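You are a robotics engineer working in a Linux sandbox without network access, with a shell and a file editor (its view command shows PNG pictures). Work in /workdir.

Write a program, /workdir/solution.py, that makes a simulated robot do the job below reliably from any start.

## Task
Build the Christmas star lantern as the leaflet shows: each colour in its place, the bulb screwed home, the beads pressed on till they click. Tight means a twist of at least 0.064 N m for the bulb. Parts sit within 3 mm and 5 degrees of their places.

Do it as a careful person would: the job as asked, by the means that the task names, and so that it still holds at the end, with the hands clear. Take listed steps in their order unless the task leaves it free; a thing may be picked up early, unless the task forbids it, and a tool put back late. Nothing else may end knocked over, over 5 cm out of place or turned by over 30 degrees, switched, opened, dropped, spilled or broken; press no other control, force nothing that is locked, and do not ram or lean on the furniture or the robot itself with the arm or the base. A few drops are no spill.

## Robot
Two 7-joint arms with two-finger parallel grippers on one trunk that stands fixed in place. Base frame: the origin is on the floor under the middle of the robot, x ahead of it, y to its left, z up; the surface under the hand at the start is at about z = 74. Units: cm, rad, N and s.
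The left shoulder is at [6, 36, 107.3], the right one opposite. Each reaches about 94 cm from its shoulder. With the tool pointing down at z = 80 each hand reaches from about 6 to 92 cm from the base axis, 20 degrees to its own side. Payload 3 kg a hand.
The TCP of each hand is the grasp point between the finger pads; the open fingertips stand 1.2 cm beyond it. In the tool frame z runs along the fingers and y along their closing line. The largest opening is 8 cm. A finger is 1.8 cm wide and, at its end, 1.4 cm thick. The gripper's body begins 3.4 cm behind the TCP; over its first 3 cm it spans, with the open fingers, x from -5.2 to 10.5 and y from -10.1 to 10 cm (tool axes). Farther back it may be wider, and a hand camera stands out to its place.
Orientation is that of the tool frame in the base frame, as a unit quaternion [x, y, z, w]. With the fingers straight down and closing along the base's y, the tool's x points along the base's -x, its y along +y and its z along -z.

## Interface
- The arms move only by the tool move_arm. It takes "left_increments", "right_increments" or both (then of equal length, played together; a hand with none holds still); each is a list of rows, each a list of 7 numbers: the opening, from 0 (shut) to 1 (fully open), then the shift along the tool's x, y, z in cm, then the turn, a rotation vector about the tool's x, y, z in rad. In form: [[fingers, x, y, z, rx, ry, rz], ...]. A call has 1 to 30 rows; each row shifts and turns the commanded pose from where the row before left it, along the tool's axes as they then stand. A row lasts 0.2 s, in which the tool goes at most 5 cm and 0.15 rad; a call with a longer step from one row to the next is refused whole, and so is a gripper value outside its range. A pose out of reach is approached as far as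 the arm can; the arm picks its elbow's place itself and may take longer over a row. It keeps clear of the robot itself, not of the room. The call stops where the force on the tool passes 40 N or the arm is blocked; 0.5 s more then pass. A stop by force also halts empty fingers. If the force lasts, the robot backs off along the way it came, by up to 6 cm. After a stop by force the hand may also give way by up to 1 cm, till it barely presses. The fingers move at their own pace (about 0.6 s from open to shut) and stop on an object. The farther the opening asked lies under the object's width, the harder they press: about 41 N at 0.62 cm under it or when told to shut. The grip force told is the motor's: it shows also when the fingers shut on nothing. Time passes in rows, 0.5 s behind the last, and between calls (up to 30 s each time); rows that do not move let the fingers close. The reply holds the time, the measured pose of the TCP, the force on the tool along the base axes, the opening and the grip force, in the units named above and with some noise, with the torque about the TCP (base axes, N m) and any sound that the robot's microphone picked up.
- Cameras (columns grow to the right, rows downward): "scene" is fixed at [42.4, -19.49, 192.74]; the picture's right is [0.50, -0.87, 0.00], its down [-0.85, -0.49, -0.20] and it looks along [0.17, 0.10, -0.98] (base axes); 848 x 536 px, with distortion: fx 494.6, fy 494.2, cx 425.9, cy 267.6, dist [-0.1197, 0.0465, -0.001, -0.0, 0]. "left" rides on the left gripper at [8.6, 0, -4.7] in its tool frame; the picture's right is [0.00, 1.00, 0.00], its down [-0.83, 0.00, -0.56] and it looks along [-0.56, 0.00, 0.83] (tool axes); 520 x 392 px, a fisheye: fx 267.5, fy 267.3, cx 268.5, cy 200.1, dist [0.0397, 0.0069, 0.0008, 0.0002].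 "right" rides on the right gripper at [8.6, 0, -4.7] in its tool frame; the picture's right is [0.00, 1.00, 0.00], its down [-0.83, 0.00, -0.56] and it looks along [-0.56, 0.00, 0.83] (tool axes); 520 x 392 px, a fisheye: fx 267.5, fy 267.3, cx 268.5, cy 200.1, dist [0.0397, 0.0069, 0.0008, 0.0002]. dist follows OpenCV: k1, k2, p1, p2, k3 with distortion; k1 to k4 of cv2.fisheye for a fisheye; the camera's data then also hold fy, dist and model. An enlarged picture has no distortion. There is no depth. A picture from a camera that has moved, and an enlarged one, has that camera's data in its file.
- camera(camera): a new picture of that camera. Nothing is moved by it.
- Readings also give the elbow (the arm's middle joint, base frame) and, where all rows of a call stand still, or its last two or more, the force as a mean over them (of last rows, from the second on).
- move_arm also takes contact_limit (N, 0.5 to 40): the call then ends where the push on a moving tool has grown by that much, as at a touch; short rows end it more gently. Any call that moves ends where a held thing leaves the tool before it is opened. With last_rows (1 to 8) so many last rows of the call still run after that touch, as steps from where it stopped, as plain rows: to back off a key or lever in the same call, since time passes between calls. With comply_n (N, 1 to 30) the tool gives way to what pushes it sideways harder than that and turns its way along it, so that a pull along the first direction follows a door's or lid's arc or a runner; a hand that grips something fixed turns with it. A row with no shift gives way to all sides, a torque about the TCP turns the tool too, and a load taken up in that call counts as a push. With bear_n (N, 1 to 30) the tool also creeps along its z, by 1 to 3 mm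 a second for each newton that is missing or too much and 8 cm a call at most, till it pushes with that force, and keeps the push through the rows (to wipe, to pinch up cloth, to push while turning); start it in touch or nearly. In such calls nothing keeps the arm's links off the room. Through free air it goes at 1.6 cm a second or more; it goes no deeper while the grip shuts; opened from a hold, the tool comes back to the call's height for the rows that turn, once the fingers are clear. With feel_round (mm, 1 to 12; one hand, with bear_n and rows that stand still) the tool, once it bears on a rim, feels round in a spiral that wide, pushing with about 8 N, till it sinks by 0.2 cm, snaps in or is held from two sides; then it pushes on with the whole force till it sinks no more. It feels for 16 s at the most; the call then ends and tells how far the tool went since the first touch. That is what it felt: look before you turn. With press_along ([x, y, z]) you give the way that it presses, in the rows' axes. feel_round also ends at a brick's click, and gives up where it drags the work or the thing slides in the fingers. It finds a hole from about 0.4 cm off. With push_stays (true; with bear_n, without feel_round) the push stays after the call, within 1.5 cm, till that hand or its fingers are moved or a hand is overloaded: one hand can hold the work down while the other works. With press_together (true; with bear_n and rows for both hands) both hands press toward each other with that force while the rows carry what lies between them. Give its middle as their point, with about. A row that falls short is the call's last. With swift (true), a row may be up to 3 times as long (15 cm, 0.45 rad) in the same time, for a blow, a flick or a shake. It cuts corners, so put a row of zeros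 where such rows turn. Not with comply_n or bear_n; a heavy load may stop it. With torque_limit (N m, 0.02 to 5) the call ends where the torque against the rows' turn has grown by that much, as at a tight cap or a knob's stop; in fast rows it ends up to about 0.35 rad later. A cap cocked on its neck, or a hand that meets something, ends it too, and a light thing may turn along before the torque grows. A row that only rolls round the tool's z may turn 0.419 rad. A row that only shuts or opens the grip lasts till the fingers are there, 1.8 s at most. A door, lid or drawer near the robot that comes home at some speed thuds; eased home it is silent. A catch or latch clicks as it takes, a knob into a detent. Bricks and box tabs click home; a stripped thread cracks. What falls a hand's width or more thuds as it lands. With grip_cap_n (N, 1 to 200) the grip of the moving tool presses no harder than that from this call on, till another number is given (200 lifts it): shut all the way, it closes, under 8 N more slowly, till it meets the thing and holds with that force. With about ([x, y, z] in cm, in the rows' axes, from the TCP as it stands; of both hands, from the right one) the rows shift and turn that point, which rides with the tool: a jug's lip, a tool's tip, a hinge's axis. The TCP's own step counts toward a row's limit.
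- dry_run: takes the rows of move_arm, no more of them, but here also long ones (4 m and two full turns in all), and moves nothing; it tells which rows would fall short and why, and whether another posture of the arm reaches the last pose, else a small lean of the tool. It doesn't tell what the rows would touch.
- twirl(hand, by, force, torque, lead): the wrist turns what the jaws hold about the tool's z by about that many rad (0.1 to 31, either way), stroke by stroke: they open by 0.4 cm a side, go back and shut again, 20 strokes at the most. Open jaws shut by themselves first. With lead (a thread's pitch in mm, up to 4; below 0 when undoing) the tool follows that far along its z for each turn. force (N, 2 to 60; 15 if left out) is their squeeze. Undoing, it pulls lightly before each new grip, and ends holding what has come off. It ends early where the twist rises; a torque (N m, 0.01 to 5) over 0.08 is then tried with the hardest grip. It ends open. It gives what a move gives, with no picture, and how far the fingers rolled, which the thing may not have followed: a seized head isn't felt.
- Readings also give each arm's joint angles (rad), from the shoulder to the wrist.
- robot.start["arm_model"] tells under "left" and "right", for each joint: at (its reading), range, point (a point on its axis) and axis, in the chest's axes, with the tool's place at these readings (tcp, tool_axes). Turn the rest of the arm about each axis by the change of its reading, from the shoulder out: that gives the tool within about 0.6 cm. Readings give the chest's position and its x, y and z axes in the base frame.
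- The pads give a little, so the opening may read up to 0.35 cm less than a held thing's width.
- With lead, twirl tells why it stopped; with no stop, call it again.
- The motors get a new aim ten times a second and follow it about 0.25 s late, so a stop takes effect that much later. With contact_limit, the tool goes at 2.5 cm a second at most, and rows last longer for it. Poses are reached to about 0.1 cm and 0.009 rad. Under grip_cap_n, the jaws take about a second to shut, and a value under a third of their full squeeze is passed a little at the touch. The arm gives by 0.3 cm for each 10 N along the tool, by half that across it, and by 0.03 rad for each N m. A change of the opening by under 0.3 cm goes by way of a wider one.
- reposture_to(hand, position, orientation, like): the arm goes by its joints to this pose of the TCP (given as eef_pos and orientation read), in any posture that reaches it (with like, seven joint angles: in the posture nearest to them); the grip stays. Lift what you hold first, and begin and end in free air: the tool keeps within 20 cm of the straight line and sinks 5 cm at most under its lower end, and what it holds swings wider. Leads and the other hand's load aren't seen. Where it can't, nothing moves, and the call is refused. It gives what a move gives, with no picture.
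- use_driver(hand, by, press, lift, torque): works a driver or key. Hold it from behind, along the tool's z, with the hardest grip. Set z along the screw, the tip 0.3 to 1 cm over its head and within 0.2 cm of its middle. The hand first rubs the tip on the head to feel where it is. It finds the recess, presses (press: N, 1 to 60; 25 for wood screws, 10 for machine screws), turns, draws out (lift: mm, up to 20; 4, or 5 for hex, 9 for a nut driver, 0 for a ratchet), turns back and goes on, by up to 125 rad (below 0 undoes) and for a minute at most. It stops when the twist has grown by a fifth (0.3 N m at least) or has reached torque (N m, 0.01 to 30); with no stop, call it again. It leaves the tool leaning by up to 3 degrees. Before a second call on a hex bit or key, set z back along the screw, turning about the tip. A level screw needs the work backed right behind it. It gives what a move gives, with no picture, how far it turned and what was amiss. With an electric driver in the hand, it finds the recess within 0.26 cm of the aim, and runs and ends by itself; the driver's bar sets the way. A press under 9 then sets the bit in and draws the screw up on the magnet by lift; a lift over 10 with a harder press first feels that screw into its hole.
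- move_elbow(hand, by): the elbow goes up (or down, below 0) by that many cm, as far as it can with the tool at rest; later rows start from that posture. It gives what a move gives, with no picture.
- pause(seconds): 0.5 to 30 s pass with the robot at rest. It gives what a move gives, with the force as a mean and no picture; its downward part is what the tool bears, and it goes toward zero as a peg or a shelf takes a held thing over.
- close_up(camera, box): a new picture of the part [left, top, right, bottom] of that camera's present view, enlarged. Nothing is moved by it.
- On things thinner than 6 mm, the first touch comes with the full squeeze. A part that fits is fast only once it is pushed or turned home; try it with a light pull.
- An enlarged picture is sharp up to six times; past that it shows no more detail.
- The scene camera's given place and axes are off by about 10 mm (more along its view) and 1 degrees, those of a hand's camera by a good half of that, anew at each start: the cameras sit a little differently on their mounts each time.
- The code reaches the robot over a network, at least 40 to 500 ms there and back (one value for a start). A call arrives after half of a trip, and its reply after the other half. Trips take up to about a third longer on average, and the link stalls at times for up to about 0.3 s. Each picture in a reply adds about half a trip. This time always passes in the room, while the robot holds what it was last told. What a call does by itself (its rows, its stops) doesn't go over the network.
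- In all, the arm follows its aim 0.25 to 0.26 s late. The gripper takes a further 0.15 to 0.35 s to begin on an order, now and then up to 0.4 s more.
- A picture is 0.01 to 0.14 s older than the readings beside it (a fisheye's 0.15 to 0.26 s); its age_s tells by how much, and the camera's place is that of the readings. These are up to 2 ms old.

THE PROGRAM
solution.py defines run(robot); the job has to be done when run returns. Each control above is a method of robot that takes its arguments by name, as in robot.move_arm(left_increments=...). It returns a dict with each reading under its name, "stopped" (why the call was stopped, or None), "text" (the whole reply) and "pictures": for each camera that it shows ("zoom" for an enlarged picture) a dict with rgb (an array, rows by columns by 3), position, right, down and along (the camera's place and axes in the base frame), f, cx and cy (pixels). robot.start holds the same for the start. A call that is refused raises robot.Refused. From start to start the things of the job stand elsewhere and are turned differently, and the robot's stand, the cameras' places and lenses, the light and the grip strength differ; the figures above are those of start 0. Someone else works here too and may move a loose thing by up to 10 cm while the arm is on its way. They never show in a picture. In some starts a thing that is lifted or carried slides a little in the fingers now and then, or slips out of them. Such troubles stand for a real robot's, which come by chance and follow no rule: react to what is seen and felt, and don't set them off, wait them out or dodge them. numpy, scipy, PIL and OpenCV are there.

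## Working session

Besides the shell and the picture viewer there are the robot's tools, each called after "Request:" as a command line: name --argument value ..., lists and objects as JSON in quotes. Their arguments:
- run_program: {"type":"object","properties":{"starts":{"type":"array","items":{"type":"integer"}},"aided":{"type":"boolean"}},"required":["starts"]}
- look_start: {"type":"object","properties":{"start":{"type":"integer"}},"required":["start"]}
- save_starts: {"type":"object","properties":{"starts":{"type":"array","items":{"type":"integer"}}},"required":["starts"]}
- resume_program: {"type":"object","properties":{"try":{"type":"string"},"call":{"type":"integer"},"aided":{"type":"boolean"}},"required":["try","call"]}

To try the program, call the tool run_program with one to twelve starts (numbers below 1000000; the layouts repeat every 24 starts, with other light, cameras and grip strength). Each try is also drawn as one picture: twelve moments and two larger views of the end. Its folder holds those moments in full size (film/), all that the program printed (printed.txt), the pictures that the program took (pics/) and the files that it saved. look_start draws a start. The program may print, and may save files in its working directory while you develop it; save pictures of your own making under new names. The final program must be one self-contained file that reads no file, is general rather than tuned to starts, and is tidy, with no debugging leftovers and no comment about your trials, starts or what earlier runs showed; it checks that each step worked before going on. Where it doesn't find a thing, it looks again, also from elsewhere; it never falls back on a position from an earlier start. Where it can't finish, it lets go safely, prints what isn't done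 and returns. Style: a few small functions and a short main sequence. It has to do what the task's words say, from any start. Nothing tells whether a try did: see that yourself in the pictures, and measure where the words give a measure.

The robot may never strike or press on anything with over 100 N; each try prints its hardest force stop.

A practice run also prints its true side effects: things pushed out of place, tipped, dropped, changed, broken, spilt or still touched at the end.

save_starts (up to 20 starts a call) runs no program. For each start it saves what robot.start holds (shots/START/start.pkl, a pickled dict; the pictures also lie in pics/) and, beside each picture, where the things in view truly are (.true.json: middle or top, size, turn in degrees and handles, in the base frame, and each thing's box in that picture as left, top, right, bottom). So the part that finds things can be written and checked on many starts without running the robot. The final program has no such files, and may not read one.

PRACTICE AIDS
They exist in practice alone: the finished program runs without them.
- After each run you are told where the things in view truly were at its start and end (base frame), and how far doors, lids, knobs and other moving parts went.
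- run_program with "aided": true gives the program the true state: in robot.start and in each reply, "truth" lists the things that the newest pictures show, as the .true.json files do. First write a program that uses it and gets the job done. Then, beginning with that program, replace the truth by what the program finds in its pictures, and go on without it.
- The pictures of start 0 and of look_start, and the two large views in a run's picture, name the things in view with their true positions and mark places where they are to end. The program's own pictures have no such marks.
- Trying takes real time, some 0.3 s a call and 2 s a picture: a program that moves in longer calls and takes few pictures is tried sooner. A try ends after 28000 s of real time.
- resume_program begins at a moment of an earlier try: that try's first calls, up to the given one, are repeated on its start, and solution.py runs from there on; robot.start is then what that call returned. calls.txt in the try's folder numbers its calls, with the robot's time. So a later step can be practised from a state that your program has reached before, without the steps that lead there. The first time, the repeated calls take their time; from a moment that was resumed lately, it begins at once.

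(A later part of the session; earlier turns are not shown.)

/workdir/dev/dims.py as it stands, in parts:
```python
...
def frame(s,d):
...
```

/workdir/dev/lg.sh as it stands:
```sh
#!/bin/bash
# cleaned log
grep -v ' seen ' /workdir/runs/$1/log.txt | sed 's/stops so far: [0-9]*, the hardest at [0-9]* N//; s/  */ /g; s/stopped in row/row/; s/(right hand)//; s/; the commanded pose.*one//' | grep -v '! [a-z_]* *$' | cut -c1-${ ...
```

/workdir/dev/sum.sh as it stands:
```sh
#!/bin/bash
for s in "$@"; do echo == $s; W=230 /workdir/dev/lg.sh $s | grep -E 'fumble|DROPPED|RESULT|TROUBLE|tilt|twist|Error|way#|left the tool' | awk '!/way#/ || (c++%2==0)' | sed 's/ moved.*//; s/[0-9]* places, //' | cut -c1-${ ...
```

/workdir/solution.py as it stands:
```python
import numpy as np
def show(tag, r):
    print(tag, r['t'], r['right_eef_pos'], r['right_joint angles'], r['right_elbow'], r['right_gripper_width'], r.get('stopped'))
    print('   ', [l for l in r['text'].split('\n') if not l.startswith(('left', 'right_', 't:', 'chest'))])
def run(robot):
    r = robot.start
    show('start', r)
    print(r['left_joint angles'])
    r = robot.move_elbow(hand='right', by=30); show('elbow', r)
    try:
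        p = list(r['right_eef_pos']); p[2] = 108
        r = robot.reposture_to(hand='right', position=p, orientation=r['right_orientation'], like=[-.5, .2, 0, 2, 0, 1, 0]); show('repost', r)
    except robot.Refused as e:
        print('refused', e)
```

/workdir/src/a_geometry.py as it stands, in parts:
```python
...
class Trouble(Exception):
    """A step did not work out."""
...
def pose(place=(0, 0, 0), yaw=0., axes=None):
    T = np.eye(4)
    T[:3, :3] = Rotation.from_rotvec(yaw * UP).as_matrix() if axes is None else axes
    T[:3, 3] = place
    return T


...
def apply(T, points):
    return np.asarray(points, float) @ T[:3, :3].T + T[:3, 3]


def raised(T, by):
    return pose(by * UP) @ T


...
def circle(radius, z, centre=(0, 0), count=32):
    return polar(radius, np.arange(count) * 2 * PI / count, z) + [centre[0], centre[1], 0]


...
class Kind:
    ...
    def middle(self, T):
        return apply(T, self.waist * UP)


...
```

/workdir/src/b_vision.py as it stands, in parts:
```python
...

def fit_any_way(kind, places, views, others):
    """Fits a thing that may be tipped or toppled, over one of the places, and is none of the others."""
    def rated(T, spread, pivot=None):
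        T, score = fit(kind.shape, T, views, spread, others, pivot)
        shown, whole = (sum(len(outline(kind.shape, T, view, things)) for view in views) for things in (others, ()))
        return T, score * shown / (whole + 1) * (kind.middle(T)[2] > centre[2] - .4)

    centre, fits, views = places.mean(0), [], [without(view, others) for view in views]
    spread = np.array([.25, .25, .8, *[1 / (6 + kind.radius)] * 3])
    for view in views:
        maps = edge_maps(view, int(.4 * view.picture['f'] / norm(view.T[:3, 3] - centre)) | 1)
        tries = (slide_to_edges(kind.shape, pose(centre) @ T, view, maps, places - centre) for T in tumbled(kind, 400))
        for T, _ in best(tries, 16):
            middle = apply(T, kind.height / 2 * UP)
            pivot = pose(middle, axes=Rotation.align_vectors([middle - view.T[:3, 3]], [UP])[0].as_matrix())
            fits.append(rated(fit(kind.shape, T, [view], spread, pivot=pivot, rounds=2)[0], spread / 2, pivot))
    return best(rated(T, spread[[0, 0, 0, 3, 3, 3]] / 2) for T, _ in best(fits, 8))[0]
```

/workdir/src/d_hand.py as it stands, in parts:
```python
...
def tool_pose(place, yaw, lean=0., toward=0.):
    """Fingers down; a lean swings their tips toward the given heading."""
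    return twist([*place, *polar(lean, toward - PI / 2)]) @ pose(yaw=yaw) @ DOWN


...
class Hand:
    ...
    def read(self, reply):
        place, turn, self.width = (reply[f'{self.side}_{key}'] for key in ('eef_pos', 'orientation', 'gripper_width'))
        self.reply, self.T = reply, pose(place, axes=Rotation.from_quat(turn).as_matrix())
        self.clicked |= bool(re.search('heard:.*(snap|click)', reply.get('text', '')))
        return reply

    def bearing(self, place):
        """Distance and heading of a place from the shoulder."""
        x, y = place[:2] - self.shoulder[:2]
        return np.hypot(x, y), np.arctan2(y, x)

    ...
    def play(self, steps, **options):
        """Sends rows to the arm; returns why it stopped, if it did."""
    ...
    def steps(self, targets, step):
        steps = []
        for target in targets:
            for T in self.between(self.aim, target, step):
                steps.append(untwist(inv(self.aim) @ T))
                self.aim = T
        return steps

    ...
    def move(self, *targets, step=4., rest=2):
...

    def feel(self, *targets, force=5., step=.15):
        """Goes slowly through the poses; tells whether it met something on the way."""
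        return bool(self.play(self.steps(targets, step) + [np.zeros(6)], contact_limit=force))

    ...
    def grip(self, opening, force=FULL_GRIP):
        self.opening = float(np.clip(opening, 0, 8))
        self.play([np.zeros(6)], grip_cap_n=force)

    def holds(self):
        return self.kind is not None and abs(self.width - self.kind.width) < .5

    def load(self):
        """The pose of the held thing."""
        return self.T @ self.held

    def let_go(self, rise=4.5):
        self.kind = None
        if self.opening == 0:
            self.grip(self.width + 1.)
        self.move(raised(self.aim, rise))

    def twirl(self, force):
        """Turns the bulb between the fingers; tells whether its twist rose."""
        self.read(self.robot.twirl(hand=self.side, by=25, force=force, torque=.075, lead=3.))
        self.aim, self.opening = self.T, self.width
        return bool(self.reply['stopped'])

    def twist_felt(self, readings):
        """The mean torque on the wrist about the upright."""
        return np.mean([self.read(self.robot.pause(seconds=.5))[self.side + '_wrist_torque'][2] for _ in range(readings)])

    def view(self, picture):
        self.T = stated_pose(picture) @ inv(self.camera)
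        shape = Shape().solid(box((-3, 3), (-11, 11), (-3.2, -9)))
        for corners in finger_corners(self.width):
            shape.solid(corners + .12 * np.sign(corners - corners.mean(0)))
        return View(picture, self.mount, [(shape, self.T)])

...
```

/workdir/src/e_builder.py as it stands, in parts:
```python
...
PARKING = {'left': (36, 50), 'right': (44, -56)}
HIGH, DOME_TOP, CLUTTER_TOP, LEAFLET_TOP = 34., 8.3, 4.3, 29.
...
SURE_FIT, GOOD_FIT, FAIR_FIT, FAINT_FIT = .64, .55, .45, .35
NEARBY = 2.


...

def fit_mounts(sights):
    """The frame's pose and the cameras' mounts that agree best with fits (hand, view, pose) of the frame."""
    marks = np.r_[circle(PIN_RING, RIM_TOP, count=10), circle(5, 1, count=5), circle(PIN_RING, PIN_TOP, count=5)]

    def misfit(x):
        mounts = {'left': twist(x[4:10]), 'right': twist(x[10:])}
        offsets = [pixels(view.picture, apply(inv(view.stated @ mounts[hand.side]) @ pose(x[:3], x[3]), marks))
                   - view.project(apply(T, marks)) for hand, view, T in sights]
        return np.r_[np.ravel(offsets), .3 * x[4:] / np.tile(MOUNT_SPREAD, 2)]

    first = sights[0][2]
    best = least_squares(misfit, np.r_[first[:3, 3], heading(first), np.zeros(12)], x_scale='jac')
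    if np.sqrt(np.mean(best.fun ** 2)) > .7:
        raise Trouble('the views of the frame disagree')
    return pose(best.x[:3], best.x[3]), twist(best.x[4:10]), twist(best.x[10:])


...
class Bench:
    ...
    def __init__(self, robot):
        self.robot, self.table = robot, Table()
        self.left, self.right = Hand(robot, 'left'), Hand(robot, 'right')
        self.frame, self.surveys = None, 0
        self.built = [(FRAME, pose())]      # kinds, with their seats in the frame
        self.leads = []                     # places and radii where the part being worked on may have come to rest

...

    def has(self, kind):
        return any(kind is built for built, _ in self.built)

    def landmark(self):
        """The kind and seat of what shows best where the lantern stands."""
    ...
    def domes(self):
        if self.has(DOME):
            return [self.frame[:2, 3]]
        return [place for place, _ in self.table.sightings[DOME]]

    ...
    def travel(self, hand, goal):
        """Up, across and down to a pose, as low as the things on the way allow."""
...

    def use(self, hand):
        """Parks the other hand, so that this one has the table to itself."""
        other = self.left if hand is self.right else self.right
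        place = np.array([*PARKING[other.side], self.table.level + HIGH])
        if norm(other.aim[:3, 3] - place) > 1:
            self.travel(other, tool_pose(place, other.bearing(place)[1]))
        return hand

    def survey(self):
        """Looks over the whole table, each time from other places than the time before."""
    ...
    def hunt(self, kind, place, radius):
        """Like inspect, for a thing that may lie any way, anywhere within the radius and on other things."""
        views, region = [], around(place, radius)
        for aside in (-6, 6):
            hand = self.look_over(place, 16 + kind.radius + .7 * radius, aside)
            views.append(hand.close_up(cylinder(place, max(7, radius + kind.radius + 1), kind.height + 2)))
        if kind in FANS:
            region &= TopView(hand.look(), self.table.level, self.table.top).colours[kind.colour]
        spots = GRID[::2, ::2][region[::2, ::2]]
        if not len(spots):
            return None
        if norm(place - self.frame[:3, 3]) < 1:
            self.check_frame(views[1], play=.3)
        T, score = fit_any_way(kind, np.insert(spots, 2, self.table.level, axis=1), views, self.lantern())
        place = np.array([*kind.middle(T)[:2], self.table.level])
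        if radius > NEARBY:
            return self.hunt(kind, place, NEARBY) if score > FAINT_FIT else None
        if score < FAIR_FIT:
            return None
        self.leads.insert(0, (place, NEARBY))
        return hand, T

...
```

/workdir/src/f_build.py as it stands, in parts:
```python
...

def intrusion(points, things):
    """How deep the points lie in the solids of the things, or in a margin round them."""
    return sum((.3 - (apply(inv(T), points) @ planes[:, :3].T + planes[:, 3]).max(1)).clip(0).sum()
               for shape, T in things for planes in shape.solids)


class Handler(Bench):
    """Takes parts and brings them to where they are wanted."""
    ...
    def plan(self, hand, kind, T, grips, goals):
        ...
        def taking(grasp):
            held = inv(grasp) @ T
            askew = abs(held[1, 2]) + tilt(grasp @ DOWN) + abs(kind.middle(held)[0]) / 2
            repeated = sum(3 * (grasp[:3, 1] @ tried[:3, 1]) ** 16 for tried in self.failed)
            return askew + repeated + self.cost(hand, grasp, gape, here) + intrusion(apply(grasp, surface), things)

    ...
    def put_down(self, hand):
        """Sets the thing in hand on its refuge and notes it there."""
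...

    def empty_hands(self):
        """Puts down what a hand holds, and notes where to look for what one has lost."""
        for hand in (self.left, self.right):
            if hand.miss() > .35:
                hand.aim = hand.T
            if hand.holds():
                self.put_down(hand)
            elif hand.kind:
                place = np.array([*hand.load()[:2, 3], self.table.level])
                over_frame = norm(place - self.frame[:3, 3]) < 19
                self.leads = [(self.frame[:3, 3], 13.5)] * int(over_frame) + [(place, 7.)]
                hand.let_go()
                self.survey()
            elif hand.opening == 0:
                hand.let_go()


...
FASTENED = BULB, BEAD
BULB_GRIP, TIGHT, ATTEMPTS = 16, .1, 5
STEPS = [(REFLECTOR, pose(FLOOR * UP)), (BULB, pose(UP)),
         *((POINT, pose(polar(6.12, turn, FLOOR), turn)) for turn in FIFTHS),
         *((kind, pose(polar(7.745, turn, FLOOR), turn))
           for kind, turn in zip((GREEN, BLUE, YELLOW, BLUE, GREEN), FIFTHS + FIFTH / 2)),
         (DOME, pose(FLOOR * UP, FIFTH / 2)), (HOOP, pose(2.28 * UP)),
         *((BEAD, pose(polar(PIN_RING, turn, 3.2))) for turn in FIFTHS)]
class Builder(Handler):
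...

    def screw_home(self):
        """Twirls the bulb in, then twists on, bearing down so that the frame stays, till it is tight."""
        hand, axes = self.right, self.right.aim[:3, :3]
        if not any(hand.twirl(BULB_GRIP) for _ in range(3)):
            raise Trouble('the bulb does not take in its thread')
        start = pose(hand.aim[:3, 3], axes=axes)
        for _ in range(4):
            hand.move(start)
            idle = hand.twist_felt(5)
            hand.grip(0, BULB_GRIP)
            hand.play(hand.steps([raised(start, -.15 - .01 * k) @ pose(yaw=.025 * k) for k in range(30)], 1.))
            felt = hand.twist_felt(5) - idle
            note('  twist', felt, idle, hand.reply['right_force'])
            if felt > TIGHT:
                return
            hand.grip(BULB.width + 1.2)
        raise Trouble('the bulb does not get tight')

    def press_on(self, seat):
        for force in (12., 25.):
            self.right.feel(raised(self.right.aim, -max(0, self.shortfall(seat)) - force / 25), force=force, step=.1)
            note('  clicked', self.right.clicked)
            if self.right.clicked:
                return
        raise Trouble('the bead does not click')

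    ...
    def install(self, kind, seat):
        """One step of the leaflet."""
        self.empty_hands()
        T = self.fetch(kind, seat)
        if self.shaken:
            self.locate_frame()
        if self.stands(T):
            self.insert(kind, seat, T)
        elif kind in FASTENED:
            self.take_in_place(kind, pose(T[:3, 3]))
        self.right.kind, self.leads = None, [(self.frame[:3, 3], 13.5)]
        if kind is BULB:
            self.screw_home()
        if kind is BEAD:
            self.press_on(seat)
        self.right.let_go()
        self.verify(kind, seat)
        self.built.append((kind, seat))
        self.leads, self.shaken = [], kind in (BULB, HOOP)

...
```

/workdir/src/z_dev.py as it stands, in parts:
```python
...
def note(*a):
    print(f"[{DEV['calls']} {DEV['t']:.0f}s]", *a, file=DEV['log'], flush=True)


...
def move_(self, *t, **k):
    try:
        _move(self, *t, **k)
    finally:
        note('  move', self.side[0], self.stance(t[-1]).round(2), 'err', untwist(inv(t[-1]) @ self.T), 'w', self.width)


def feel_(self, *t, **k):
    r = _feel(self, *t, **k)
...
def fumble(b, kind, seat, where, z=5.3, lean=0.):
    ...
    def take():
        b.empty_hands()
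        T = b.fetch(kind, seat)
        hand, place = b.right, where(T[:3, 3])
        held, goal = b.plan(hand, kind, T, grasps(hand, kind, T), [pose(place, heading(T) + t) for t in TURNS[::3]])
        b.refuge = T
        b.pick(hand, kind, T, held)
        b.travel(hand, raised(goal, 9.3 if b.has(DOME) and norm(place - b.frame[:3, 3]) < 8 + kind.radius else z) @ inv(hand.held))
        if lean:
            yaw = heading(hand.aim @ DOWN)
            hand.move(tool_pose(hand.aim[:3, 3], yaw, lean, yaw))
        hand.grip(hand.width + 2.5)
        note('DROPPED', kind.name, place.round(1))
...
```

```bash
cd /workdir; for r in 015_start101 014_start100 014_start101; do echo == $r; W=200 dev/lg.sh $r | grep -E "BULB|twirl|torque grew" | cut -c1-170; done; grep -n "def bulb" -A45 runs/015_start100/solution.py | head -60
```

```text
== 015_start101
[56 120s] BULB start hand 32.3 z 78.83 bulb -96.0 77.9 frame -88.0 tq 0.0 [0.0] [-0.5, -0.3, 0.5] 2.62
[57 184s] ! twirl fingers rolled: 18.151 strokes: 7 ['left_mean force', 'right_mean force', 'fingers rolled', 'strokes']
[59 185s] BULB twirl hand -108.3 z 78.08 bulb -55.0 77.1 frame -88.0 tq 0.0 [0.0] [1.3, -0.1, 0.0] 4.14
[60 207s] ! twirl fingers rolled: 0.384 strokes: 2 stopped: the twist at the wrist rose to the torque asked for ['left_mean force', 'right_mean force', 'fingers rolled', 
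[62 208s] BULB twirl hand 41.7 z 78.10 bulb -85.0 77.0 frame -89.0 tq 0.01 [-0.01] [0.6, 1.8, 0.6] 4.14
[67 215s] ! move_arm row 3 : the torque grew by the amount asked 
[72 220s] BULB 15 0.08 q0 -0.01 True hand 31.3 z 78.09 bulb -87.0 77.0 frame -89.0 tq -0.02 [-0.03, -0.04, -0.04, -0.01] [-0.3, 0.4, 0.2] 2.67
[77 226s] ! move_arm row 3 : the torque grew by the amount asked 
[82 231s] BULB 15 0.1 q0 0.02 True hand 30.9 z 78.06 bulb -88.0 77.0 frame -89.0 tq -0.1 [-0.06, -0.01, -0.04, -0.04] [0.2, 0.3, 0.0] 2.67
[87 241s] ! move_arm row 10 : the torque grew by the amount asked 
[92 245s] BULB 15 0.13 q0 -0.01 True hand 22.3 z 78.07 bulb -97.0 77.0 frame -89.0 tq -0.01 [-0.01, 0.01, 0.01, -0.03] [-0.1, 1.0, 0.5] 2.67
[97 255s] ! move_arm row 9 : the torque grew by the amount asked 
[102 260s] BULB 15 0.16 q0 0.04 True hand 24.8 z 78.01 bulb -97.0 77.0 frame -89.0 tq -0.03 [-0.02, 0.03, -0.01, 0.0] [-0.9, 1.1, 1.0] 2.62
[107 277s] ! move_arm row 30 : the torque grew by the amount asked 
[112 281s] BULB 15 0.2 q0 0.02 True hand -0.9 z 77.93 bulb -98.0 77.0 frame -90.0 tq 0.01 [-0.05, -0.02, -0.02, 0.03] [-0.9, -0.3, -0.1] 2.65
[122 300s] BULB 15 0.25 q0 0.11 False hand -1.5 z 77.97 bulb -98.0 77.0 frame -90.0 tq 0.19 [0.19, 0.21, 0.23, 0.22] [-0.2, -0.6, 2.8] 2.7
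[127 307s] ! move_arm row 2 : the torque grew by the amount asked 
[132 311s] BULB 20 0.1 q0 -0.04 True hand -2.4 z 78.12 bulb -98.0 77.0 frame -90.0 tq -0.02 [-0.07, -0.01, -0.03, -0.01] [0.7, -0.8, 0.7] 2.65
[137 320s] ! move_arm row 4 : the torque grew by the amount asked 
[142 325s] BULB 20 0.13 q0 0.1 True hand 29.4 z 78.13 bulb -98.0 77.0 frame -90.0 tq 0.01 [0.04, 0.0, 0.03, 0.0] [0.9, 0.4, -0.6] 2.63
[147 334s] ! move_arm row 9 : the torque grew by the amount asked 
[152 338s] BULB 20 0.16 q0 0.09 True hand 24.3 z 78.07 bulb -98.0 77.0 frame -91.0 tq -0.11 [-0.11, -0.11, -0.05, 0.01] [0.3, 0.0, -0.2] 2.62
[157 355s] ! move_arm row 30 : the torque grew by the amount asked 
[162 360s] BULB 20 0.2 q0 0.07 True hand -1.4 z 77.94 bulb -100.0 77.0 frame -92.0 tq 0.07 [-0.01, 0.0, 0.01, 0.03] [-0.4, 0.6, -0.1] 2.65
[167 372s] ! move_arm row 15 : the torque grew by the amount asked 
[172 376s] BULB 20 0.25 q0 -0.01 True hand 17.9 z 78.05 bulb -100.0 77.0 frame -92.0 tq -0.05 [-0.06, -0.03, -0.03, -0.09] [-0.8, -0.6, -0.5] 2.64
[182 395s] BULB 20 0.3 q0 0.11 False hand -1.8 z 77.97 bulb -101.0 77.0 frame -93.0 tq 0.2 [0.13, 0.08, 0.13, 0.07] [-2.7, -2.2, -0.8] 2.66
== 014_start100
[40 96s] BULB start hand 38.0 z 78.76 bulb -122.0 77.9 frame -91.0 tq 0.000 sd 0.000 [-0.2, -0.6, -0.2] 2.65
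[41 162s] ! twirl fingers rolled: 18.326 strokes: 7 ['left_mean force', 'right_mean force', 'fingers rolled', 'strokes']
[43 163s] BULB twirl hand -112.6 z 78.11 bulb -98.0 77.0 frame -92.0 tq 0.010 sd 0.000 [0.4, -0.6, 0.6] 4.14
[44 185s] ! twirl fingers rolled: 0.192 strokes: 2 stopped: the twist at the wrist rose to the torque asked for ['left_mean force', 'right_mean force', 'fingers rolled', 
[46 186s] BULB twirl hand 54.1 z 78.11 bulb -112.0 77.0 frame -92.0 tq -0.050 sd 0.000 [0.0, 0.8, 0.1] 4.14
[56 197s] BULB open hand 38.0 z 78.10 bulb -112.0 77.0 frame -92.0 tq 0.003 sd 0.023 [-0.1, -0.8, 0.3] 4.14
[66 207s] BULB grip hand 38.0 z 78.10 bulb -112.0 77.0 frame -92.0 tq -0.018 sd 0.012 [-1.3, -0.5, 1.1] 2.66
[76 218s] BULB press hand 38.0 z 78.12 bulb -112.0 77.0 frame -92.0 tq -0.025 sd 0.031 [-1.8, -1.8, 6.8] 2.66
[86 228s] BULB in hand 34.6 z 78.12 bulb -115.0 77.0 frame -92.0 tq 0.046 sd 0.036 [-2.8, -1.3, 6.2] 2.66
[96 237s] BULB in hand 31.3 z 78.09 bulb -118.0 77.0 frame -92.0 tq 0.014 sd 0.021 [-1.4, -1.2, 7.3] 2.66
[106 247s] BULB in hand 27.6 z 78.06 bulb -121.0 77.0 frame -92.0 tq -0.040 sd 0.035 [-0.1, -0.6, 4.8] 2.66
[116 257s] BULB in hand 24.0 z 78.05 bulb -123.0 77.0 frame -92.0 tq -0.021 sd 0.074 [-1.4, 0.7, 5.9] 2.66
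[126 267s] BULB in hand 21.0 z 78.04 bulb -123.0 77.0 frame -92.0 tq 0.089 sd 0.055 [-0.3, 1.3, 4.5] 2.66
[136 276s] BULB in hand 18.1 z 77.98 bulb -123.0 77.0 frame -92.0 tq 0.234 sd 0.017 [-0.4, 0.3, 5.3] 2.65
[146 286s] BULB in hand 14.1 z 77.96 bulb -123.0 77.0 frame -92.0 tq 0.094 sd 0.060 [-0.2, 0.0, 4.8] 2.65
[156 296s] BULB in hand 10.5 z 77.92 bulb -123.0 77.0 frame -92.0 tq 0.020 sd 0.015 [-0.9, 0.8, 4.3] 2.65
[166 306s] BULB in hand 7.0 z 77.92 bulb -123.0 77.0 frame -92.0 tq 0.085 sd 0.034 [-0.7, 0.8, 5.0] 2.65
[176 316s] BULB in hand 3.8 z 77.88 bulb -123.0 77.0 frame -92.0 tq 0.122 sd 0.022 [-0.7, 1.6, 5.9] 2.65
[186 326s] BULB in hand 0.5 z 77.83 bulb -123.0 77.0 frame -92.0 tq 0.150 sd 0.025 [0.2, 0.4, 5.9] 2.65
[196 335s] BULB in hand -3.4 z 77.80 bulb -123.0 77.0 frame -92.0 tq 0.080 sd 0.065 [0.8, 0.8, 5.8] 2.64
[206 345s] BULB in hand -6.3 z 77.77 bulb -123.0 77.0 frame -92.0 tq 0.226 sd 0.021 [1.9, -0.3, 5.4] 2.65
[216 355s] BULB in hand -10.0 z 77.76 bulb -123.0 77.0 frame -92.0 tq 0.051 sd 0.018 [0.0, 0.3, 5.2] 2.65
[226 365s] BULB in hand -13.5 z 77.71 bulb -123.0 77.0 frame -92.0 tq 0.029 sd 0.020 [0.4, 0.3, 5.1] 2.66
[236 375s] BULB in hand -16.7 z 77.71 bulb -123.0 77.0 frame -92.0 tq 0.065 sd 0.049 [-0.7, -1.2, 5.2] 2.65
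[246 385s] BULB in hand -20.3 z 77.66 bulb -123.0 77.0 frame -92.0 tq 0.064 sd 0.080 [-0.7, 1.1, 5.1] 2.65
[256 394s] BULB in hand -23.3 z 77.64 bulb -123.0 77.0 frame -92.0 tq 0.245 sd 0.013 [-1.4, 1.1, 6.2] 2.66
[266 404s] BULB in hand -26.9 z 77.62 bulb -123.0 77.0 frame -92.0 tq 0.178 sd 0.027 [-0.3, 0.1, 6.6] 2.71
[276 414s] BULB in hand -30.5 z 77.62 bulb -123.0 77.0 frame -92.0 tq 0.179 sd 0.027 [-0.6, 1.3, 6.7] 2.71
[286 424s] BULB in hand -34.0 z 77.59 bulb -123.0 77.0 frame -92.0 tq 0.121 sd 0.051 [-0.6, 2.0, 4.6] 2.71
[296 434s] BULB in hand -37.6 z 77.54 bulb -123.0 77.0 frame -92.0 tq 0.076 sd 0.046 [0.7, 0.3, 5.8] 2.7
[306 444s] BULB in hand -41.5 z 77.51 bulb -123.0 77.0 frame -92.0 tq -0.040 sd 0.085 [0.8, 0.5, 5.7] 2.68
[316 453s] BULB in hand -44.6 z 77.50 bulb -123.0 77.0 frame -92.0 tq 0.040 sd 0.028 [1.8, -0.4, 5.9] 2.67
[326 463s] BULB in hand -48.0 z 77.48 bulb -123.0 77.0 frame -92.0 tq 0.008 sd 0.057 [0.9, -0.7, 4.3] 2.67
[336 473s] BULB in hand -51.3 z 77.44 bulb -123.0 77.0 frame -92.0 tq 0.084 sd 0.044 [-0.8, 1.9, 5.9] 2.67
== 014_start101
[53 116s] BULB start hand 32.4 z 78.98 bulb -95.0 77.9 frame -88.0 tq -0.030 sd 0.000 [2.0, -2.4, -0.4] 2.61
[54 178s] ! twirl fingers rolled: 15.202 strokes: 8 ['left_mean force', 'right_mean force', 'fingers rolled', 'strokes']
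[56 180s] BULB twirl hand -118.4 z 78.39 bulb 116.0 77.2 frame -88.0 tq 0.020 sd 0.000 [0.3, 1.2, -0.4] 4.15
[57 215s] ! twirl fingers rolled: 3.473 strokes: 4 stopped: the twist at the wrist rose to the torque asked for ['left_mean force', 'right_mean force', 'fingers rolled', 
[59 216s] BULB twirl hand 97.0 z 78.24 bulb -85.0 77.0 frame -88.0 tq 0.020 sd 0.000 [0.1, -0.3, -0.9] 4.2
[69 228s] BULB open hand 32.3 z 78.22 bulb -85.0 77.0 frame -88.0 tq -0.010 sd 0.020 [0.1, 0.1, 0.9] 4.2
[79 240s] BULB grip hand 32.3 z 78.22 bulb -85.0 77.0 frame -88.0 tq 0.010 sd 0.023 [-0.6, 1.3, 0.2] 2.67
[89 251s] BULB press hand 32.1 z 78.22 bulb -84.0 77.0 frame -88.0 tq -0.084 sd 0.031 [-2.3, -0.4, 6.4] 2.67
[90 254s] ! move_arm row 8 : the torque grew by the amount asked 
[90 254s] stopped row 8 : the torque grew by the amount asked
[99 264s] BULB in hand 28.2 z 78.20 bulb -88.0 77.0 frame -88.0 tq -0.013 sd 0.020 [-0.2, -0.1, -0.5] 2.67
[109 274s] BULB in hand 27.1 z 78.20 bulb -88.0 77.0 frame -88.0 tq -0.009 sd 0.018 [-1.8, -0.9, 6.4] 2.67
[119 285s] BULB in hand 26.2 z 78.24 bulb -89.0 77.0 frame -88.0 tq 0.033 sd 0.020 [-2.1, -0.8, 6.2] 2.67
[129 296s] BULB in hand 24.8 z 78.22 bulb -90.0 77.0 frame -88.0 tq -0.006 sd 0.035 [-1.2, 0.6, 5.7] 2.67
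[139 306s] BULB open hand 24.8 z 77.93 bulb -90.0 77.0 frame -88.0 tq 0.005 sd 0.018 [-0.2, 0.4, -0.7] 3.76
[150 320s] BULB press hand 25.0 z 77.89 bulb -90.0 77.0 frame -88.0 tq 0.048 sd 0.038 [-1.9, -0.9, 6.1] 2.63
[160 330s] BULB out hand 28.1 z 77.89 bulb -87.0 77.0 frame -88.0 tq -0.075 sd 0.032 [-2.9, -1.0, 5.9] 2.63
[170 341s] BULB out hand 31.6 z 77.89 bulb -84.0 77.0 frame -88.0 tq 0.010 sd 0.046 [-1.4, 0.6, 4.6] 2.63
[180 352s] BULB out hand 35.2 z 77.87 bulb -81.0 77.0 frame -88.0 tq 0.062 sd 0.044 [-1.0, 1.3, 6.3] 2.63
[190 362s] BULB out hand 38.4 z 77.83 bulb -79.0 77.0 frame -88.0 tq 0.038 sd 0.018 [-0.9, -0.7, 5.6] 2.63
[200 373s] BULB out hand 42.0 z 77.81 bulb -76.0 77.0 frame -88.0 tq 0.035 sd 0.032 [-0.3, 1.3, 5.2] 2.63
[210 384s] BULB out hand 45.3 z 77.83 bulb -73.0 77.0 frame -88.0 tq -0.006 sd 0.013 [-1.1, -0.5, 4.6] 2.63
[220 394s] BULB out hand 48.8 z 77.81 bulb -69.0 77.0 frame -88.0 tq -0.020 sd 0.016 [-0.2, -0.8, 5.2] 2.63
[230 405s] BULB out hand 52.1 z 77.82 bulb -66.0 77.1 frame -88.0 tq 0.005 sd 0.011 [-1.8, 1.2, 7.8] 2.63
[240 416s] BULB out hand 55.7 z 77.80 bulb -62.0 77.1 frame -88.0 tq -0.018 sd 0.015 [-2.4, -1.0, 7.1] 2.63
[250 427s] BULB out hand 58.9 z 77.81 bulb -59.0 77.1 frame -88.0 tq -0.002 sd 0.008 [-0.9, -0.7, 7.2] 2.63
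163:def bulb_shape():
164-    glass = [(.93, 1.22), (1.375, 2.06), (1.375, 3.17), (.93, 3.8), (.31, 4.03)]
165-    return Shape(.2).lathe(glass).lathe([(.6, .1), (.6, 1.22)])
166-
167-
168-def bead_shape():
169-    shape = Shape(.12).lathe([(.81, 0), (.81, 1.05)]).ring(.81, 1.05).ring(.705, 1.36)
170-    return shape.lathe([(.705, 1.05), (.705, 1.36), (.31, 1.66)])
171-
172-
173-def reflector_shape():
174-    shape = Shape().ring(2.6, 1.29, count=48).ring(2.4, 1.29, count=48).ring(1.278, .283)
175-    return shape.ring(2.6, 0, count=48).hollow(2.4, 2.6, 1.29)
176-
177-
178-def frame_shape(ribs=True):
179-    shape = Shape(.6).ring(10.5, RIM_TOP, count=96).ring(12.22, RIM_TOP, count=96)
180-    shape.hollow(10.5, 12.22, RIM_TOP)
181-    for angle in FIFTHS:
182-        pin = [(.297, RIM_TOP), (.297, PIN_TOP - .15), (.18, PIN_TOP)]
183-        shape.lathe(pin, polar(PIN_RING, angle), 16)
184-        tip, left, right = polar(10.52, angle), polar(5.2, angle + PI / 5), polar(5.2, angle - PI / 5)
185-        for a, b in ((tip, left), (right, tip), (right, left)) if ribs else ():
186-            along = (b - a) / norm(b - a)
187-            side = .14 * np.cross(UP, along)
188-            section = [side + FLOOR * UP, side + 1.3 * UP, RIB_TOP * UP, 1.3 * UP - side, FLOOR * UP - side]
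189-            shape.solid([end + corner for end in (a, b) for corner in section])
190-            for corner in section:
191-                shape.line([a + .7 * along + corner, b - .7 * along + corner])
192-    return shape
193-
194-
195-def loop_shape():
196-    side = np.array([(12.3, 1.43, 1.15), (13.85, 1.43, 1.15), (14.57, 1.1, 1.15), (14.9, .4, 1.15)])
197-    return Shape(.15).line(np.r_[side, side[::-1] * [1, -1, 1]], wire=.3)
198-
199-
200-@dataclass(eq=False)
201-class Kind:
202-    """A sort of thing: its size, how it is held, and how it is spotted."""
203-    name: str
204-    shape: Shape
205-    radius: float
206-    height: float
207-    period: float       # the turn after which it looks the same; 0 for a round thing
208-    width: float        # between the fingers
--
1425:def bulb(b, mode):
1426-    hand, (kind, seat) = b.right, STEPS[1]
1427-    T = b.fetch(kind)
1428-    held, goal = b.plan(hand, kind, T, equivalents(kind, b.frame @ seat))
1429-    seat = inv(b.frame) @ goal
1430-    b.pick(hand, kind, T, held)
1431-    b.lower(hand, seat)
1432-    start = hand.aim
1433-
1434-    def state(label, n=4):
1435-        q0 = hand.reply['right_wrist_torque'][2]
1436-        q = [hand.read(b.robot.pause(seconds=.5))['right_wrist_torque'][2] for _ in range(n)]
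1437-        F = hand.reply['right_force']
```

```bash
cd /workdir; C=170 dev/sum.sh 017_start108 016_start106 016_start107 017_start109; grep " seen " runs/017_start108/log.txt | tail -5 | cut -c1-330
```

```text
== 017_start108
[58 124s] ===== fumble bulb
[90 193s] DROPPED bulb [ 57.8 -15.8 74. ]
[127 267s] way#24 hunt bulb 0.50 at [ 68.63 -29.99 74.39]
[127 267s] tilt 0.52, 27 s [([65.2, -13.2, 75.1], 73)]
[133 302s] way#27 hunt bulb 0.51 at [ 68.16 -29.74 73.58]
[133 302s] tilt 0.46, 13 s [([65.2, -13.2, 75.1], 73)]
[135 322s] TROUBLE the bulb is no longer there
[143 332s] way#31 hunt bulb 0.52 at [ 68.29 -30.46 73.01]
[143 332s] tilt 0.41, 13 s [([65.2, -13.2, 75.1], 73)]
[147 354s] TROUBLE the bulb is no longer there
[155 364s] way#35 hunt bulb 0.50 at [ 68.25 -30.49 72.92]
[155 364s] tilt 0.39, 13 s [([65.2, -13.2, 75.1], 73)]
[157 383s] TROUBLE the bulb is no longer there
[161 389s] way#39 hunt bulb 0.49 at [ 68.23 -30.3 73.18]
[161 389s] tilt 0.40, 12 s [([65.2, -13.2, 75.1], 73)]
[163 407s] TROUBLE the bulb is no longer there
[167 412s] way#43 hunt bulb 0.52 at [ 68.28 -29.79 73.38]
[167 412s] tilt 0.46, 12 s [([65.2, -13.2, 75.1], 73)]
[169 431s] TROUBLE the bulb is no longer there
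[169 431s] RESULT bulb False
== 016_start106
[29 70s] ===== fumble reflector
[60 136s] DROPPED reflector [ 69.3 -10.8 74. ]
[83 187s] way#16 hunt reflector 0.71 at [ 69.38 -10.74 75.36]
[83 187s] tilt 0.01, 24 s [([69.3, -10.8, 76.0], 0)]
[89 219s] way#18 hunt reflector 0.56 at [ 69.26 -10.81 75.53]
[89 219s] tilt 0.04, 9 s [([69.3, -10.8, 76.0], 0)]
[122 290s] RESULT reflector True
[122 290s] ===== fumble bulb
[152 354s] DROPPED bulb [62.2 -9.4 74. ]
[173 400s] way#39 hunt bulb 0.89 at [66.96 -5.94 74.12]
[173 400s] tilt 0.74, 24 s [([66.2, -6.9, 75.7], 74)]
[179 432s] way#41 hunt bulb 0.62 at [67.49 -5.53 75.2 ]
[179 432s] tilt 1.24, 11 s [([66.2, -6.9, 75.7], 74)]
[183 450s] TROUBLE the fingers met something at the bulb
[187 455s] way#44 hunt bulb 0.60 at [67.55 -5.53 75.15]
[187 455s] tilt 1.24, 11 s [([66.2, -6.9, 75.7], 74)]
[191 474s] TROUBLE the fingers met something at the bulb
[195 479s] way#47 hunt bulb 0.60 at [67.57 -5.5 75.13]
[195 479s] tilt 1.24, 12 s [([66.2, -6.9, 75.7], 74)]
[199 497s] TROUBLE the fingers met something at the bulb
[203 502s] way#50 hunt bulb 0.60 at [67.54 -5.53 75.17]
[203 502s] tilt 1.24, 12 s [([66.2, -6.9, 75.7], 74)]
[207 521s] TROUBLE the fingers met something at the bulb
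[211 526s] way#53 hunt bulb 0.58 at [67.53 -5.51 75.16]
[211 526s] tilt 1.23, 12 s [([66.2, -6.9, 75.7], 74)]
[215 544s] TROUBLE the fingers met something at the bulb
[215 544s] RESULT bulb False
== 016_start107
[27 67s] ===== fumble reflector
[37 90s] DROPPED reflector [ 61.6 -25.9 74. ]
[64 148s] way#12 hunt reflector 0.70 at [ 61.78 -26.21 74.15]
[64 148s] tilt 0.01, 25 s [([61.8, -26.2, 74.7], 0)]
[70 182s] way#14 hunt reflector 0.80 at [ 61.8 -26.23 74.11]
[70 182s] tilt 0.01, 12 s [([61.8, -26.2, 74.7], 0)]
[81 215s] TROUBLE the frame is no longer where it was
[133 320s] RESULT reflector True
[133 320s] ===== fumble bulb
[161 380s] DROPPED bulb [64.5 -2.1 74. ]
[191 443s] way#41 hunt bulb 0.51 at [69.32 -5.82 74.99]
[191 443s] tilt 0.68, 28 s [([71.1, -3.1, 76.3], 46)]
[197 478s] way#43 hunt bulb 0.64 at [70.19 -5.22 73.24]
[197 478s] tilt 0.60, 12 s [([71.1, -3.1, 76.3], 46)]
[201 497s] TROUBLE the fingers met something at the bulb
[205 502s] way#47 hunt bulb 0.63 at [70.4 -5.56 73.15]
[205 502s] tilt 0.59, 12 s [([71.2, -3.1, 76.3], 46)]
[209 520s] TROUBLE the fingers met something at the bulb
[213 525s] way#51 hunt bulb 0.57 at [70.71 -5.92 73.37]
[213 525s] tilt 0.70, 11 s [([71.6, -3.5, 76.3], 49)]
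[217 544s] TROUBLE the fingers met something at the bulb
[221 549s] way#55 hunt bulb 0.59 at [70.89 -5.82 73.18]
[221 549s] tilt 0.70, 11 s [([71.6, -3.5, 76.3], 49)]
[225 566s] TROUBLE the fingers met something at the bulb
[229 571s] way#59 hunt bulb 0.61 at [70.58 -5.61 73.33]
[229 571s] tilt 0.66, 11 s [([71.6, -3.5, 76.3], 49)]
[231 585s] TROUBLE the bulb is no longer there
[231 585s] RESULT bulb False
== 017_start109
[72 160s] ===== fumble bulb
[104 230s] DROPPED bulb [ 62.7 -13. 74. ]
[139 303s] way#28 hunt bulb 0.47 at [ 69.16 -18.87 78.13]
[139 303s] tilt 0.41, 28 s [([68.4, -17.6, 76.7], 99)]
[143 336s] way#30 hunt bulb 0.47 at [ 71.73 -18.72 74.07]
[143 336s] tilt 0.75, 12 s [([68.4, -17.6, 76.7], 99)]
[147 357s] TROUBLE the bulb is no longer there
[151 362s] way#34 hunt bulb 0.46 at [ 71.67 -18.76 73.93]
[151 362s] tilt 0.69, 12 s [([68.4, -17.6, 76.7], 99)]
[153 381s] TROUBLE the bulb is no longer there
[157 386s] way#38 hunt bulb 0.44 at [ 71.61 -18.76 73.82]
[157 386s] tilt 0.67, 12 s [([68.4, -17.6, 76.7], 99)]
[161 404s] way#40 hunt bulb 0.41 at [ 69.32 -16.7 76.18]
[161 404s] tilt 0.74, 17 s [([68.4, -17.6, 76.7], 99)]
[167 429s] way#42 hunt bulb 0.56 at [ 67.15 -19.07 77.16]
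[167 429s] tilt 1.75, 12 s [([68.4, -17.6, 76.7], 99)]
[185 483s] way#47 hunt bulb 0.70 at [ 55.67 -80.25 74.57]
[185 483s] tilt 1.28, 10 s [([54.3, -78.9, 75.1], 74)]
[221 653s] ! twirl fingers rolled: 0.384 strokes: 2 stopped: the twist at the wrist rose to the torque asked for ['left_mean force', 'right_mean force', 'fingers rolled',
[234 676s] twist 0.03599999999999999 0.0020000000000000005 [-0.2, -1.8, 4.0]
[248 702s] twist 0.012 0.004000000000000001 [1.0, -2.4, 5.8]
[262 727s] twist 0.10400000000000001 0.004 [-0.2, 0.3, 5.3]
[265 730s] RESULT bulb True
[265 730s] ===== fumble star point
[277 758s] DROPPED star point [ 73.1 -16.6 74. ]
[308 818s] way#64 hunt star point 0.38 at [ 73.69 -14.14 75.12]
[308 818s] tilt 0.46, 28 s [([56.3, -38.3, 75.4], 0), ([52.9, -46.2, 75.4], 0), ([52.6, -57.1, 75.4], 0), ([73.4, -15.3, 76.7], 10), ([51.0, 29.6, 75.4], 0)]
[312 851s] way#66 hunt star point 0.53 at [ 72.88 -14.65 74.92]
[312 851s] tilt 0.18, 11 s [([56.3, -38.3, 75.4], 0), ([52.9, -46.2, 75.4], 0), ([52.6, -57.1, 75.4], 0), ([73.4, -15.3, 76.7], 10), ([51.0, 29.6, 75.4], 0)]
[351 939s] RESULT star point True
[514 1276s] TROUBLE the right arm did not get there: out of reach
[520 1284s] TROUBLE the right arm did not get there: out of reach
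[526 1291s] TROUBLE the right arm did not get there: out of reach
[532 1298s] TROUBLE the right arm did not get there: out of reach
[538 1305s] TROUBLE the right arm did not get there: out of reach
[544 1312s] TROUBLE the right arm did not get there: out of reach
[550 1320s] TROUBLE the right arm did not get there: out of reach
[556 1327s] TROUBLE the right arm did not get there: out of reach
[562 1334s] TROUBLE the right arm did not get there: out of reach
[568 1341s] TROUBLE the right arm did not get there: out of reach
[16 27s]   seen fra:(67 -30 1.0) hoo:(74 -62 0.9) dom:(76 -65 0.9) gre:(82 10 1.0),(71 9 1.0) blu:(60 -6 0.9),(80 -9 0.9) yel:(71 -7 1.0) sta:(51 19 0.9),(53 -72 1.0),(51 -64 0.9),(50 -57 0.9),(51 -49 0.9) ref:(62 9 0.9) bul:(61 21 0.9) bea:(48 1 0.7),(47 -29 0.8),(51 -29 0.8),(49 -10 0.7),(50 -40 0.8)
[37 87s]   seen fra:(67 -30 1.0) hoo:(74 -62 0.9) dom:(76 -65 0.9) gre:(82 10 1.0),(71 9 1.0) blu:(60 -6 1.0),(80 -9 0.9) yel:(71 -7 1.0) sta:(52 19 1.0),(53 -72 1.0),(51 -64 0.9),(50 -57 0.9),(51 -49 0.9) ref:(63 10 0.9) bul:(61 21 0.9) bea:(49 1 0.7),(47 -29 0.8),(51 -29 0.8),(49 -10 0.7),(50 -40 0.8)
[61 131s]   seen fra:(67 -30 1.0) hoo:(74 -62 0.9) dom:(45 7 0.6),(76 -65 0.9) gre:(82 10 1.0),(71 9 1.0) blu:(60 -6 1.0),(80 -9 0.9) yel:(71 -7 1.0) sta:(52 19 0.7),(53 -72 1.0),(51 -64 0.9),(50 -57 0.9),(51 -49 0.9) bul:(62 21 0.9) bea:(49 1 0.7),(47 -29 0.8),(51 -29 0.8),(49 -10 0.7),(50 -40 0.8)
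[79 172s]   seen fra:(67 -30 1.0) hoo:(74 -62 0.9) dom:(45 7 0.6),(76 -65 0.9) gre:(82 10 1.0),(71 9 1.0) blu:(60 -6 1.0),(80 -9 0.9) yel:(71 -7 1.0) sta:(52 19 0.7),(53 -72 1.0),(51 -64 0.9),(50 -57 0.9),(51 -49 0.9) bul:(55 -11 0.9) bea:(49 -10 0.8),(48 -29 0.8),(52 -28 0.8),(49 1 0.7),(50 -40 0.8)
[120 241s]   seen fra:(67 -30 1.0) hoo:(74 -62 1.0) dom:(75 -64 0.8) gre:(83 11 1.0),(71 9 1.0) blu:(82 -8 1.0),(60 -6 1.0) yel:(71 -7 1.0) sta:(52 19 1.0),(50 -49 1.0),(53 -72 1.0),(50 -57 0.9),(51 -64 0.9) bul:(65 -13 0.9) bea:(49 1 0.7),(52 -29 0.7),(50 -39 0.7),(48 -29 0.8),(49 -10 0.8)
```

```bash
cd /workdir; cp -r src /tmp/src_017; python3 - <<'E'
import re
def sub(path, old, new):
    s = open(path).read()
    assert s.count(old) == 1, (path, old, s.count(old))
    open(path, 'w').write(s.replace(old, new))

# ---- posture
sub('src/d_hand.py', """        self.reply, self.T = reply, pose(place, axes=Rotation.from_quat(turn).as_matrix())
""", """        self.reply, self.T = reply, pose(place, axes=Rotation.from_quat(turn).as_matrix())
        self.wound = abs(reply[self.side + '_joint angles'][2]) > 1.2     # the upper arm has twisted round
""")
sub('src/d_hand.py', """    def feel(self, *targets""", """    def unwind(self, T):
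        \"\"\"Goes to a pose in free air in the posture that the arm had at the start.\"\"\"
        turn = Rotation.from_matrix(T[:3, :3]).as_quat()
        self.read(self.robot.reposture_to(hand=self.side, position=T[:3, 3].tolist(), orientation=turn.tolist(),
                                          like=list(self.robot.start[self.side + '_joint angles'])))
        self.aim = self.T

    def feel(self, *targets""")
sub('src/e_builder.py', """    def use(self, hand):
        \"\"\"Parks the other hand, so that this one has the table to itself.\"\"\"
        other = self.left if hand is self.right else self.right
        place = np.array([*PARKING[other.side], self.table.level + HIGH])
        if norm(other.aim[:3, 3] - place) > 1:
            self.travel(other, tool_pose(place, other.bearing(place)[1]))
        return hand
""", """    def park(self, hand):
        \"\"\"Takes a hand out of the way, and there unwinds its arm if need be.\"\"\"
        place = np.array([*PARKING[hand.side], self.table.level + HIGH])
        goal = tool_pose(place, hand.bearing(place)[1])
        try:
            if norm(hand.aim[:3, 3] - place) > 1:
                self.travel(hand, goal)
        except Trouble:
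            if not hand.wound:
                raise
            hand.move(raised(hand.T, goal[2, 3] - hand.T[2, 3]))
        if hand.wound:
            hand.unwind(goal)

    def use(self, hand):
        \"\"\"Parks the other hand, so that this one has the table to itself.\"\"\"
        self.park(self.left if hand is self.right else self.right)
        if hand.wound:
            self.park(hand)
        return hand
""")
sub('src/f_build.py', """            if hand.holds():
                self.put_down(hand)
            elif hand.kind:
                place = np.array([*hand.load()[:2, 3], self.table.level])
                over_frame = norm(place - self.frame[:3, 3]) < 19
                self.leads = [(self.frame[:3, 3], 13.5)] * int(over_frame) + [(place, 7.)]
                hand.let_go()
                self.survey()
            elif hand.opening == 0:
                hand.let_go()
""", """            if hand.holds():
                self.put_down(self.use(hand))
            elif hand.kind:
                self.trace(hand)
            elif hand.opening == 0:
                hand.let_go()
""")
sub('src/f_build.py', """    def empty_hands(self):
        \"\"\"Puts down what a hand holds, and notes where to look for what one has lost.\"\"\"
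""", """    def trace(self, hand):
        \"\"\"Looks over the table for what a hand has lost; if it is not there, notes where else it may be.\"\"\"
        kind, place = hand.kind, np.array([*hand.load()[:2, 3], self.table.level])
        over_frame = norm(place - self.frame[:3, 3]) < 19
        self.leads = [(self.frame[:3, 3], WHOLE_FRAME)] * int(over_frame) + [(place, AROUND)]
        hand.let_go()
        self.survey()
        if len(self.table.sightings[kind]) >= count(kind, STEPS) - count(kind, self.built):
            self.leads = []

    def empty_hands(self):
""")
sub('src/f_build.py', "self.right.kind, self.leads = None, [(self.frame[:3, 3], 13.5)]", "self.right.kind, self.leads = None, [(self.frame[:3, 3], WHOLE_FRAME)]")
sub('src/f_build.py', """        self.empty_hands()
        self.use(self.left)
        self.use(self.right)
""", """        self.empty_hands()
        self.park(self.left)
        self.park(self.right)
""")
sub('src/e_builder.py', "NEARBY = 2.\n", "NEARBY, AROUND, WHOLE_FRAME = 2., 7., 13.5      # radii of searches\n")
sub('src/e_builder.py', """def fit_mounts(sights):""", """def count(kind, parts):
    return sum(kind is part for part, _ in parts)


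def fit_mounts(sights):""")
sub('src/e_builder.py', """    def has(self, kind):
        return any(kind is built for built, _ in self.built)

""", "")
sub('src/e_builder.py', "if self.has(DOME):", "if count(DOME, self.built):")
sub('src/z_dev.py', "b.has(DOME)", "count(DOME, b.built)")
sub('src/e_builder.py', "self.frame, self.surveys = None, 0", "self.frame, self.surveys, self.hunts = None, 0, 0")
sub('src/e_builder.py', """        for aside in (-6, 6):
""", """        self.hunts += 1
        for aside in np.array([-6, 6]) + 2 * (self.hunts % 3 - 1):
""")
sub('src/f_build.py', """        if score < FAIR_FIT:
            raise Trouble(f'the {kind.name} is no longer there')""", """        if score < FAIR_FIT:
            self.leads[:1] = [(place, AROUND) for place, _ in self.leads[:1]]
            raise Trouble(f'the {kind.name} is no longer there')""")

# ---- impossible poses
sub('src/b_vision.py', """def fit_any_way(kind, places, views, others):""", """def intrusion(points, things, margin=0.):
    \"\"\"How deep the points lie in the solids of the things, or in a margin round them.\"\"\"
    return sum((margin - (apply(inv(T), points) @ planes[:, :3].T + planes[:, 3]).max(1)).clip(0).sum()
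               for shape, T in things for planes in shape.solids)


def fit_any_way(kind, places, views, others):""")
sub('src/b_vision.py', """        return T, score * shown / (whole + 1) * (kind.middle(T)[2] > centre[2] - .4)
""", """        belly = kind.middle(T) + circle(.35, -.25, count=8) * kind.width * bool(kind.waist)
        possible = belly[0, 2] > centre[2] - .4 and not (kind.waist and intrusion(belly, others))
        return T, score * shown / (whole + 1) * possible
""")
sub('src/f_build.py', '''def intrusion(points, things):
    """How deep the points lie in the solids of the things, or in a margin round them."""
    return sum((.3 - (apply(inv(T), points) @ planes[:, :3].T + planes[:, 3]).max(1)).clip(0).sum()
               for shape, T in things for planes in shape.solids)


''', '')
sub('src/f_build.py', "intrusion(apply(grasp, surface), things)", "intrusion(apply(grasp, surface), things, .3)")

# ---- bulb
s = open('src/f_build.py').read()
a, b = s.index("    def screw_home(self):"), s.index("    def press_on(self, seat):")
s = s[:a] + '''    def screw_home(self):
        """Twirls the bulb in, then twists on, bearing down so that the frame stays, till it is felt tight twice."""
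        hand, axes, felt = self.right, self.right.aim[:3, :3], 0
        if not any(hand.twirl(BULB_GRIP) for _ in range(3)):
            raise Trouble('the bulb does not take in its thread')
        start = pose(hand.aim[:3, 3], axes=axes)
        for _ in range(5):
            hand.move(start)
            hand.grip(0, FIRM_GRIP)
            hand.move(raised(start, -.15), rest=1)
            stroke = [raised(start, -.15 - .004 * k) @ pose(yaw=.025 * k) for k in range(1, 22)]
            felt += 'torque' in (hand.play(hand.steps(stroke, 1.), torque_limit=TIGHT) or '')
            note('  twist', felt, hand.reply['stopped'], hand.reply['right_force'], hand.reply['right_wrist_torque'])
            if felt == 2:
                return
            hand.grip(BULB.width + 1.2)
        raise Trouble('the bulb does not get tight')

''' + s[b:]
s = s.replace("BULB_GRIP, TIGHT, ATTEMPTS = 16, .1, 5", "BULB_GRIP, FIRM_GRIP, TIGHT, ATTEMPTS = 16, 28, .18, 5")
open('src/f_build.py', 'w').write(s)
s = open('src/d_hand.py').read()
a, b = s.index("    def twist_felt"), s.index("    def view(self, picture)")
open('src/d_hand.py', 'w').write(s[:a] + s[b:])
sub('src/z_dev.py', "'w', self.width)\n\n\ndef feel_", "'w', self.width, 'J', self.reply[self.side + '_joint angles'][:3])\n\n\ndef feel_")
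E
grep -n "count" src/*.py | grep -v "count=" | head -40
```

```text
src/a_geometry.py:77:    return polar(radius, np.arange(count) * 2 * PI / count, z) + [centre[0], centre[1], 0]
src/a_geometry.py:89:    count = max(1, int(length / spacing))
src/a_geometry.py:91:            for t in (np.arange(count) + .5) / count]
src/a_geometry.py:107:        return self.line(circle(radius, z, centre, count), closed=True)
src/a_geometry.py:120:        self.bodies.append(np.concatenate([circle(r, z, centre, count) for r, z in profile]))
src/a_geometry.py:220:    least: float        # the lowest score that counts as a sighting
src/b_vision.py:85:def edge_peaks(strength, count):
src/b_vision.py:89:    best = np.argsort(-height, axis=1)[:, :count]
src/b_vision.py:152:    return sorted(fits, key=lambda result: -result[1])[:count]
src/b_vision.py:168:    count = max(1, int(kind.period * kind.radius / 1.2))
src/b_vision.py:169:    spread = sliding(.5, .5 * kind.period / count)
src/b_vision.py:170:    tries = [fit(kind.shape, pose(place, k * kind.period / count), [view], spread, rounds=1) for k in range(count)]
src/b_vision.py:209:def tumbled(kind, count):
src/b_vision.py:212:    for _ in range(count):
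src/c_table.py:39:    count, labels, stats, _ = cv2.connectedComponentsWithStats(mask.astype(np.uint8))
src/c_table.py:40:    if count < 2:
src/d_hand.py:67:        count = max(1, norm(b[:3] - a[:3]) / step, (norm(b[3:5] - a[3:5]) + abs(b[5] - a[5])) / .14)
src/d_hand.py:68:        return [twist([*s[:5], 0]) @ pose(yaw=s[5]) @ DOWN for s in np.linspace(a, b, int(np.ceil(count)) + 1)[1:]]
src/e_builder.py:19:def count(kind, parts):
src/e_builder.py:72:        if count(DOME, self.built):
src/e_builder.py:77:        """Pairs of a map of signed distances and a height; clutter counts only if a region is spared."""
src/f_build.py:162:        if len(self.table.sightings[kind]) >= count(kind, STEPS) - count(kind, self.built):
src/z_dev.py:159:        b.travel(hand, raised(goal, 9.3 if count(DOME, b.built) and norm(place - b.frame[:3, 3]) < 8 + kind.radius else z) @ inv(hand.held))
```

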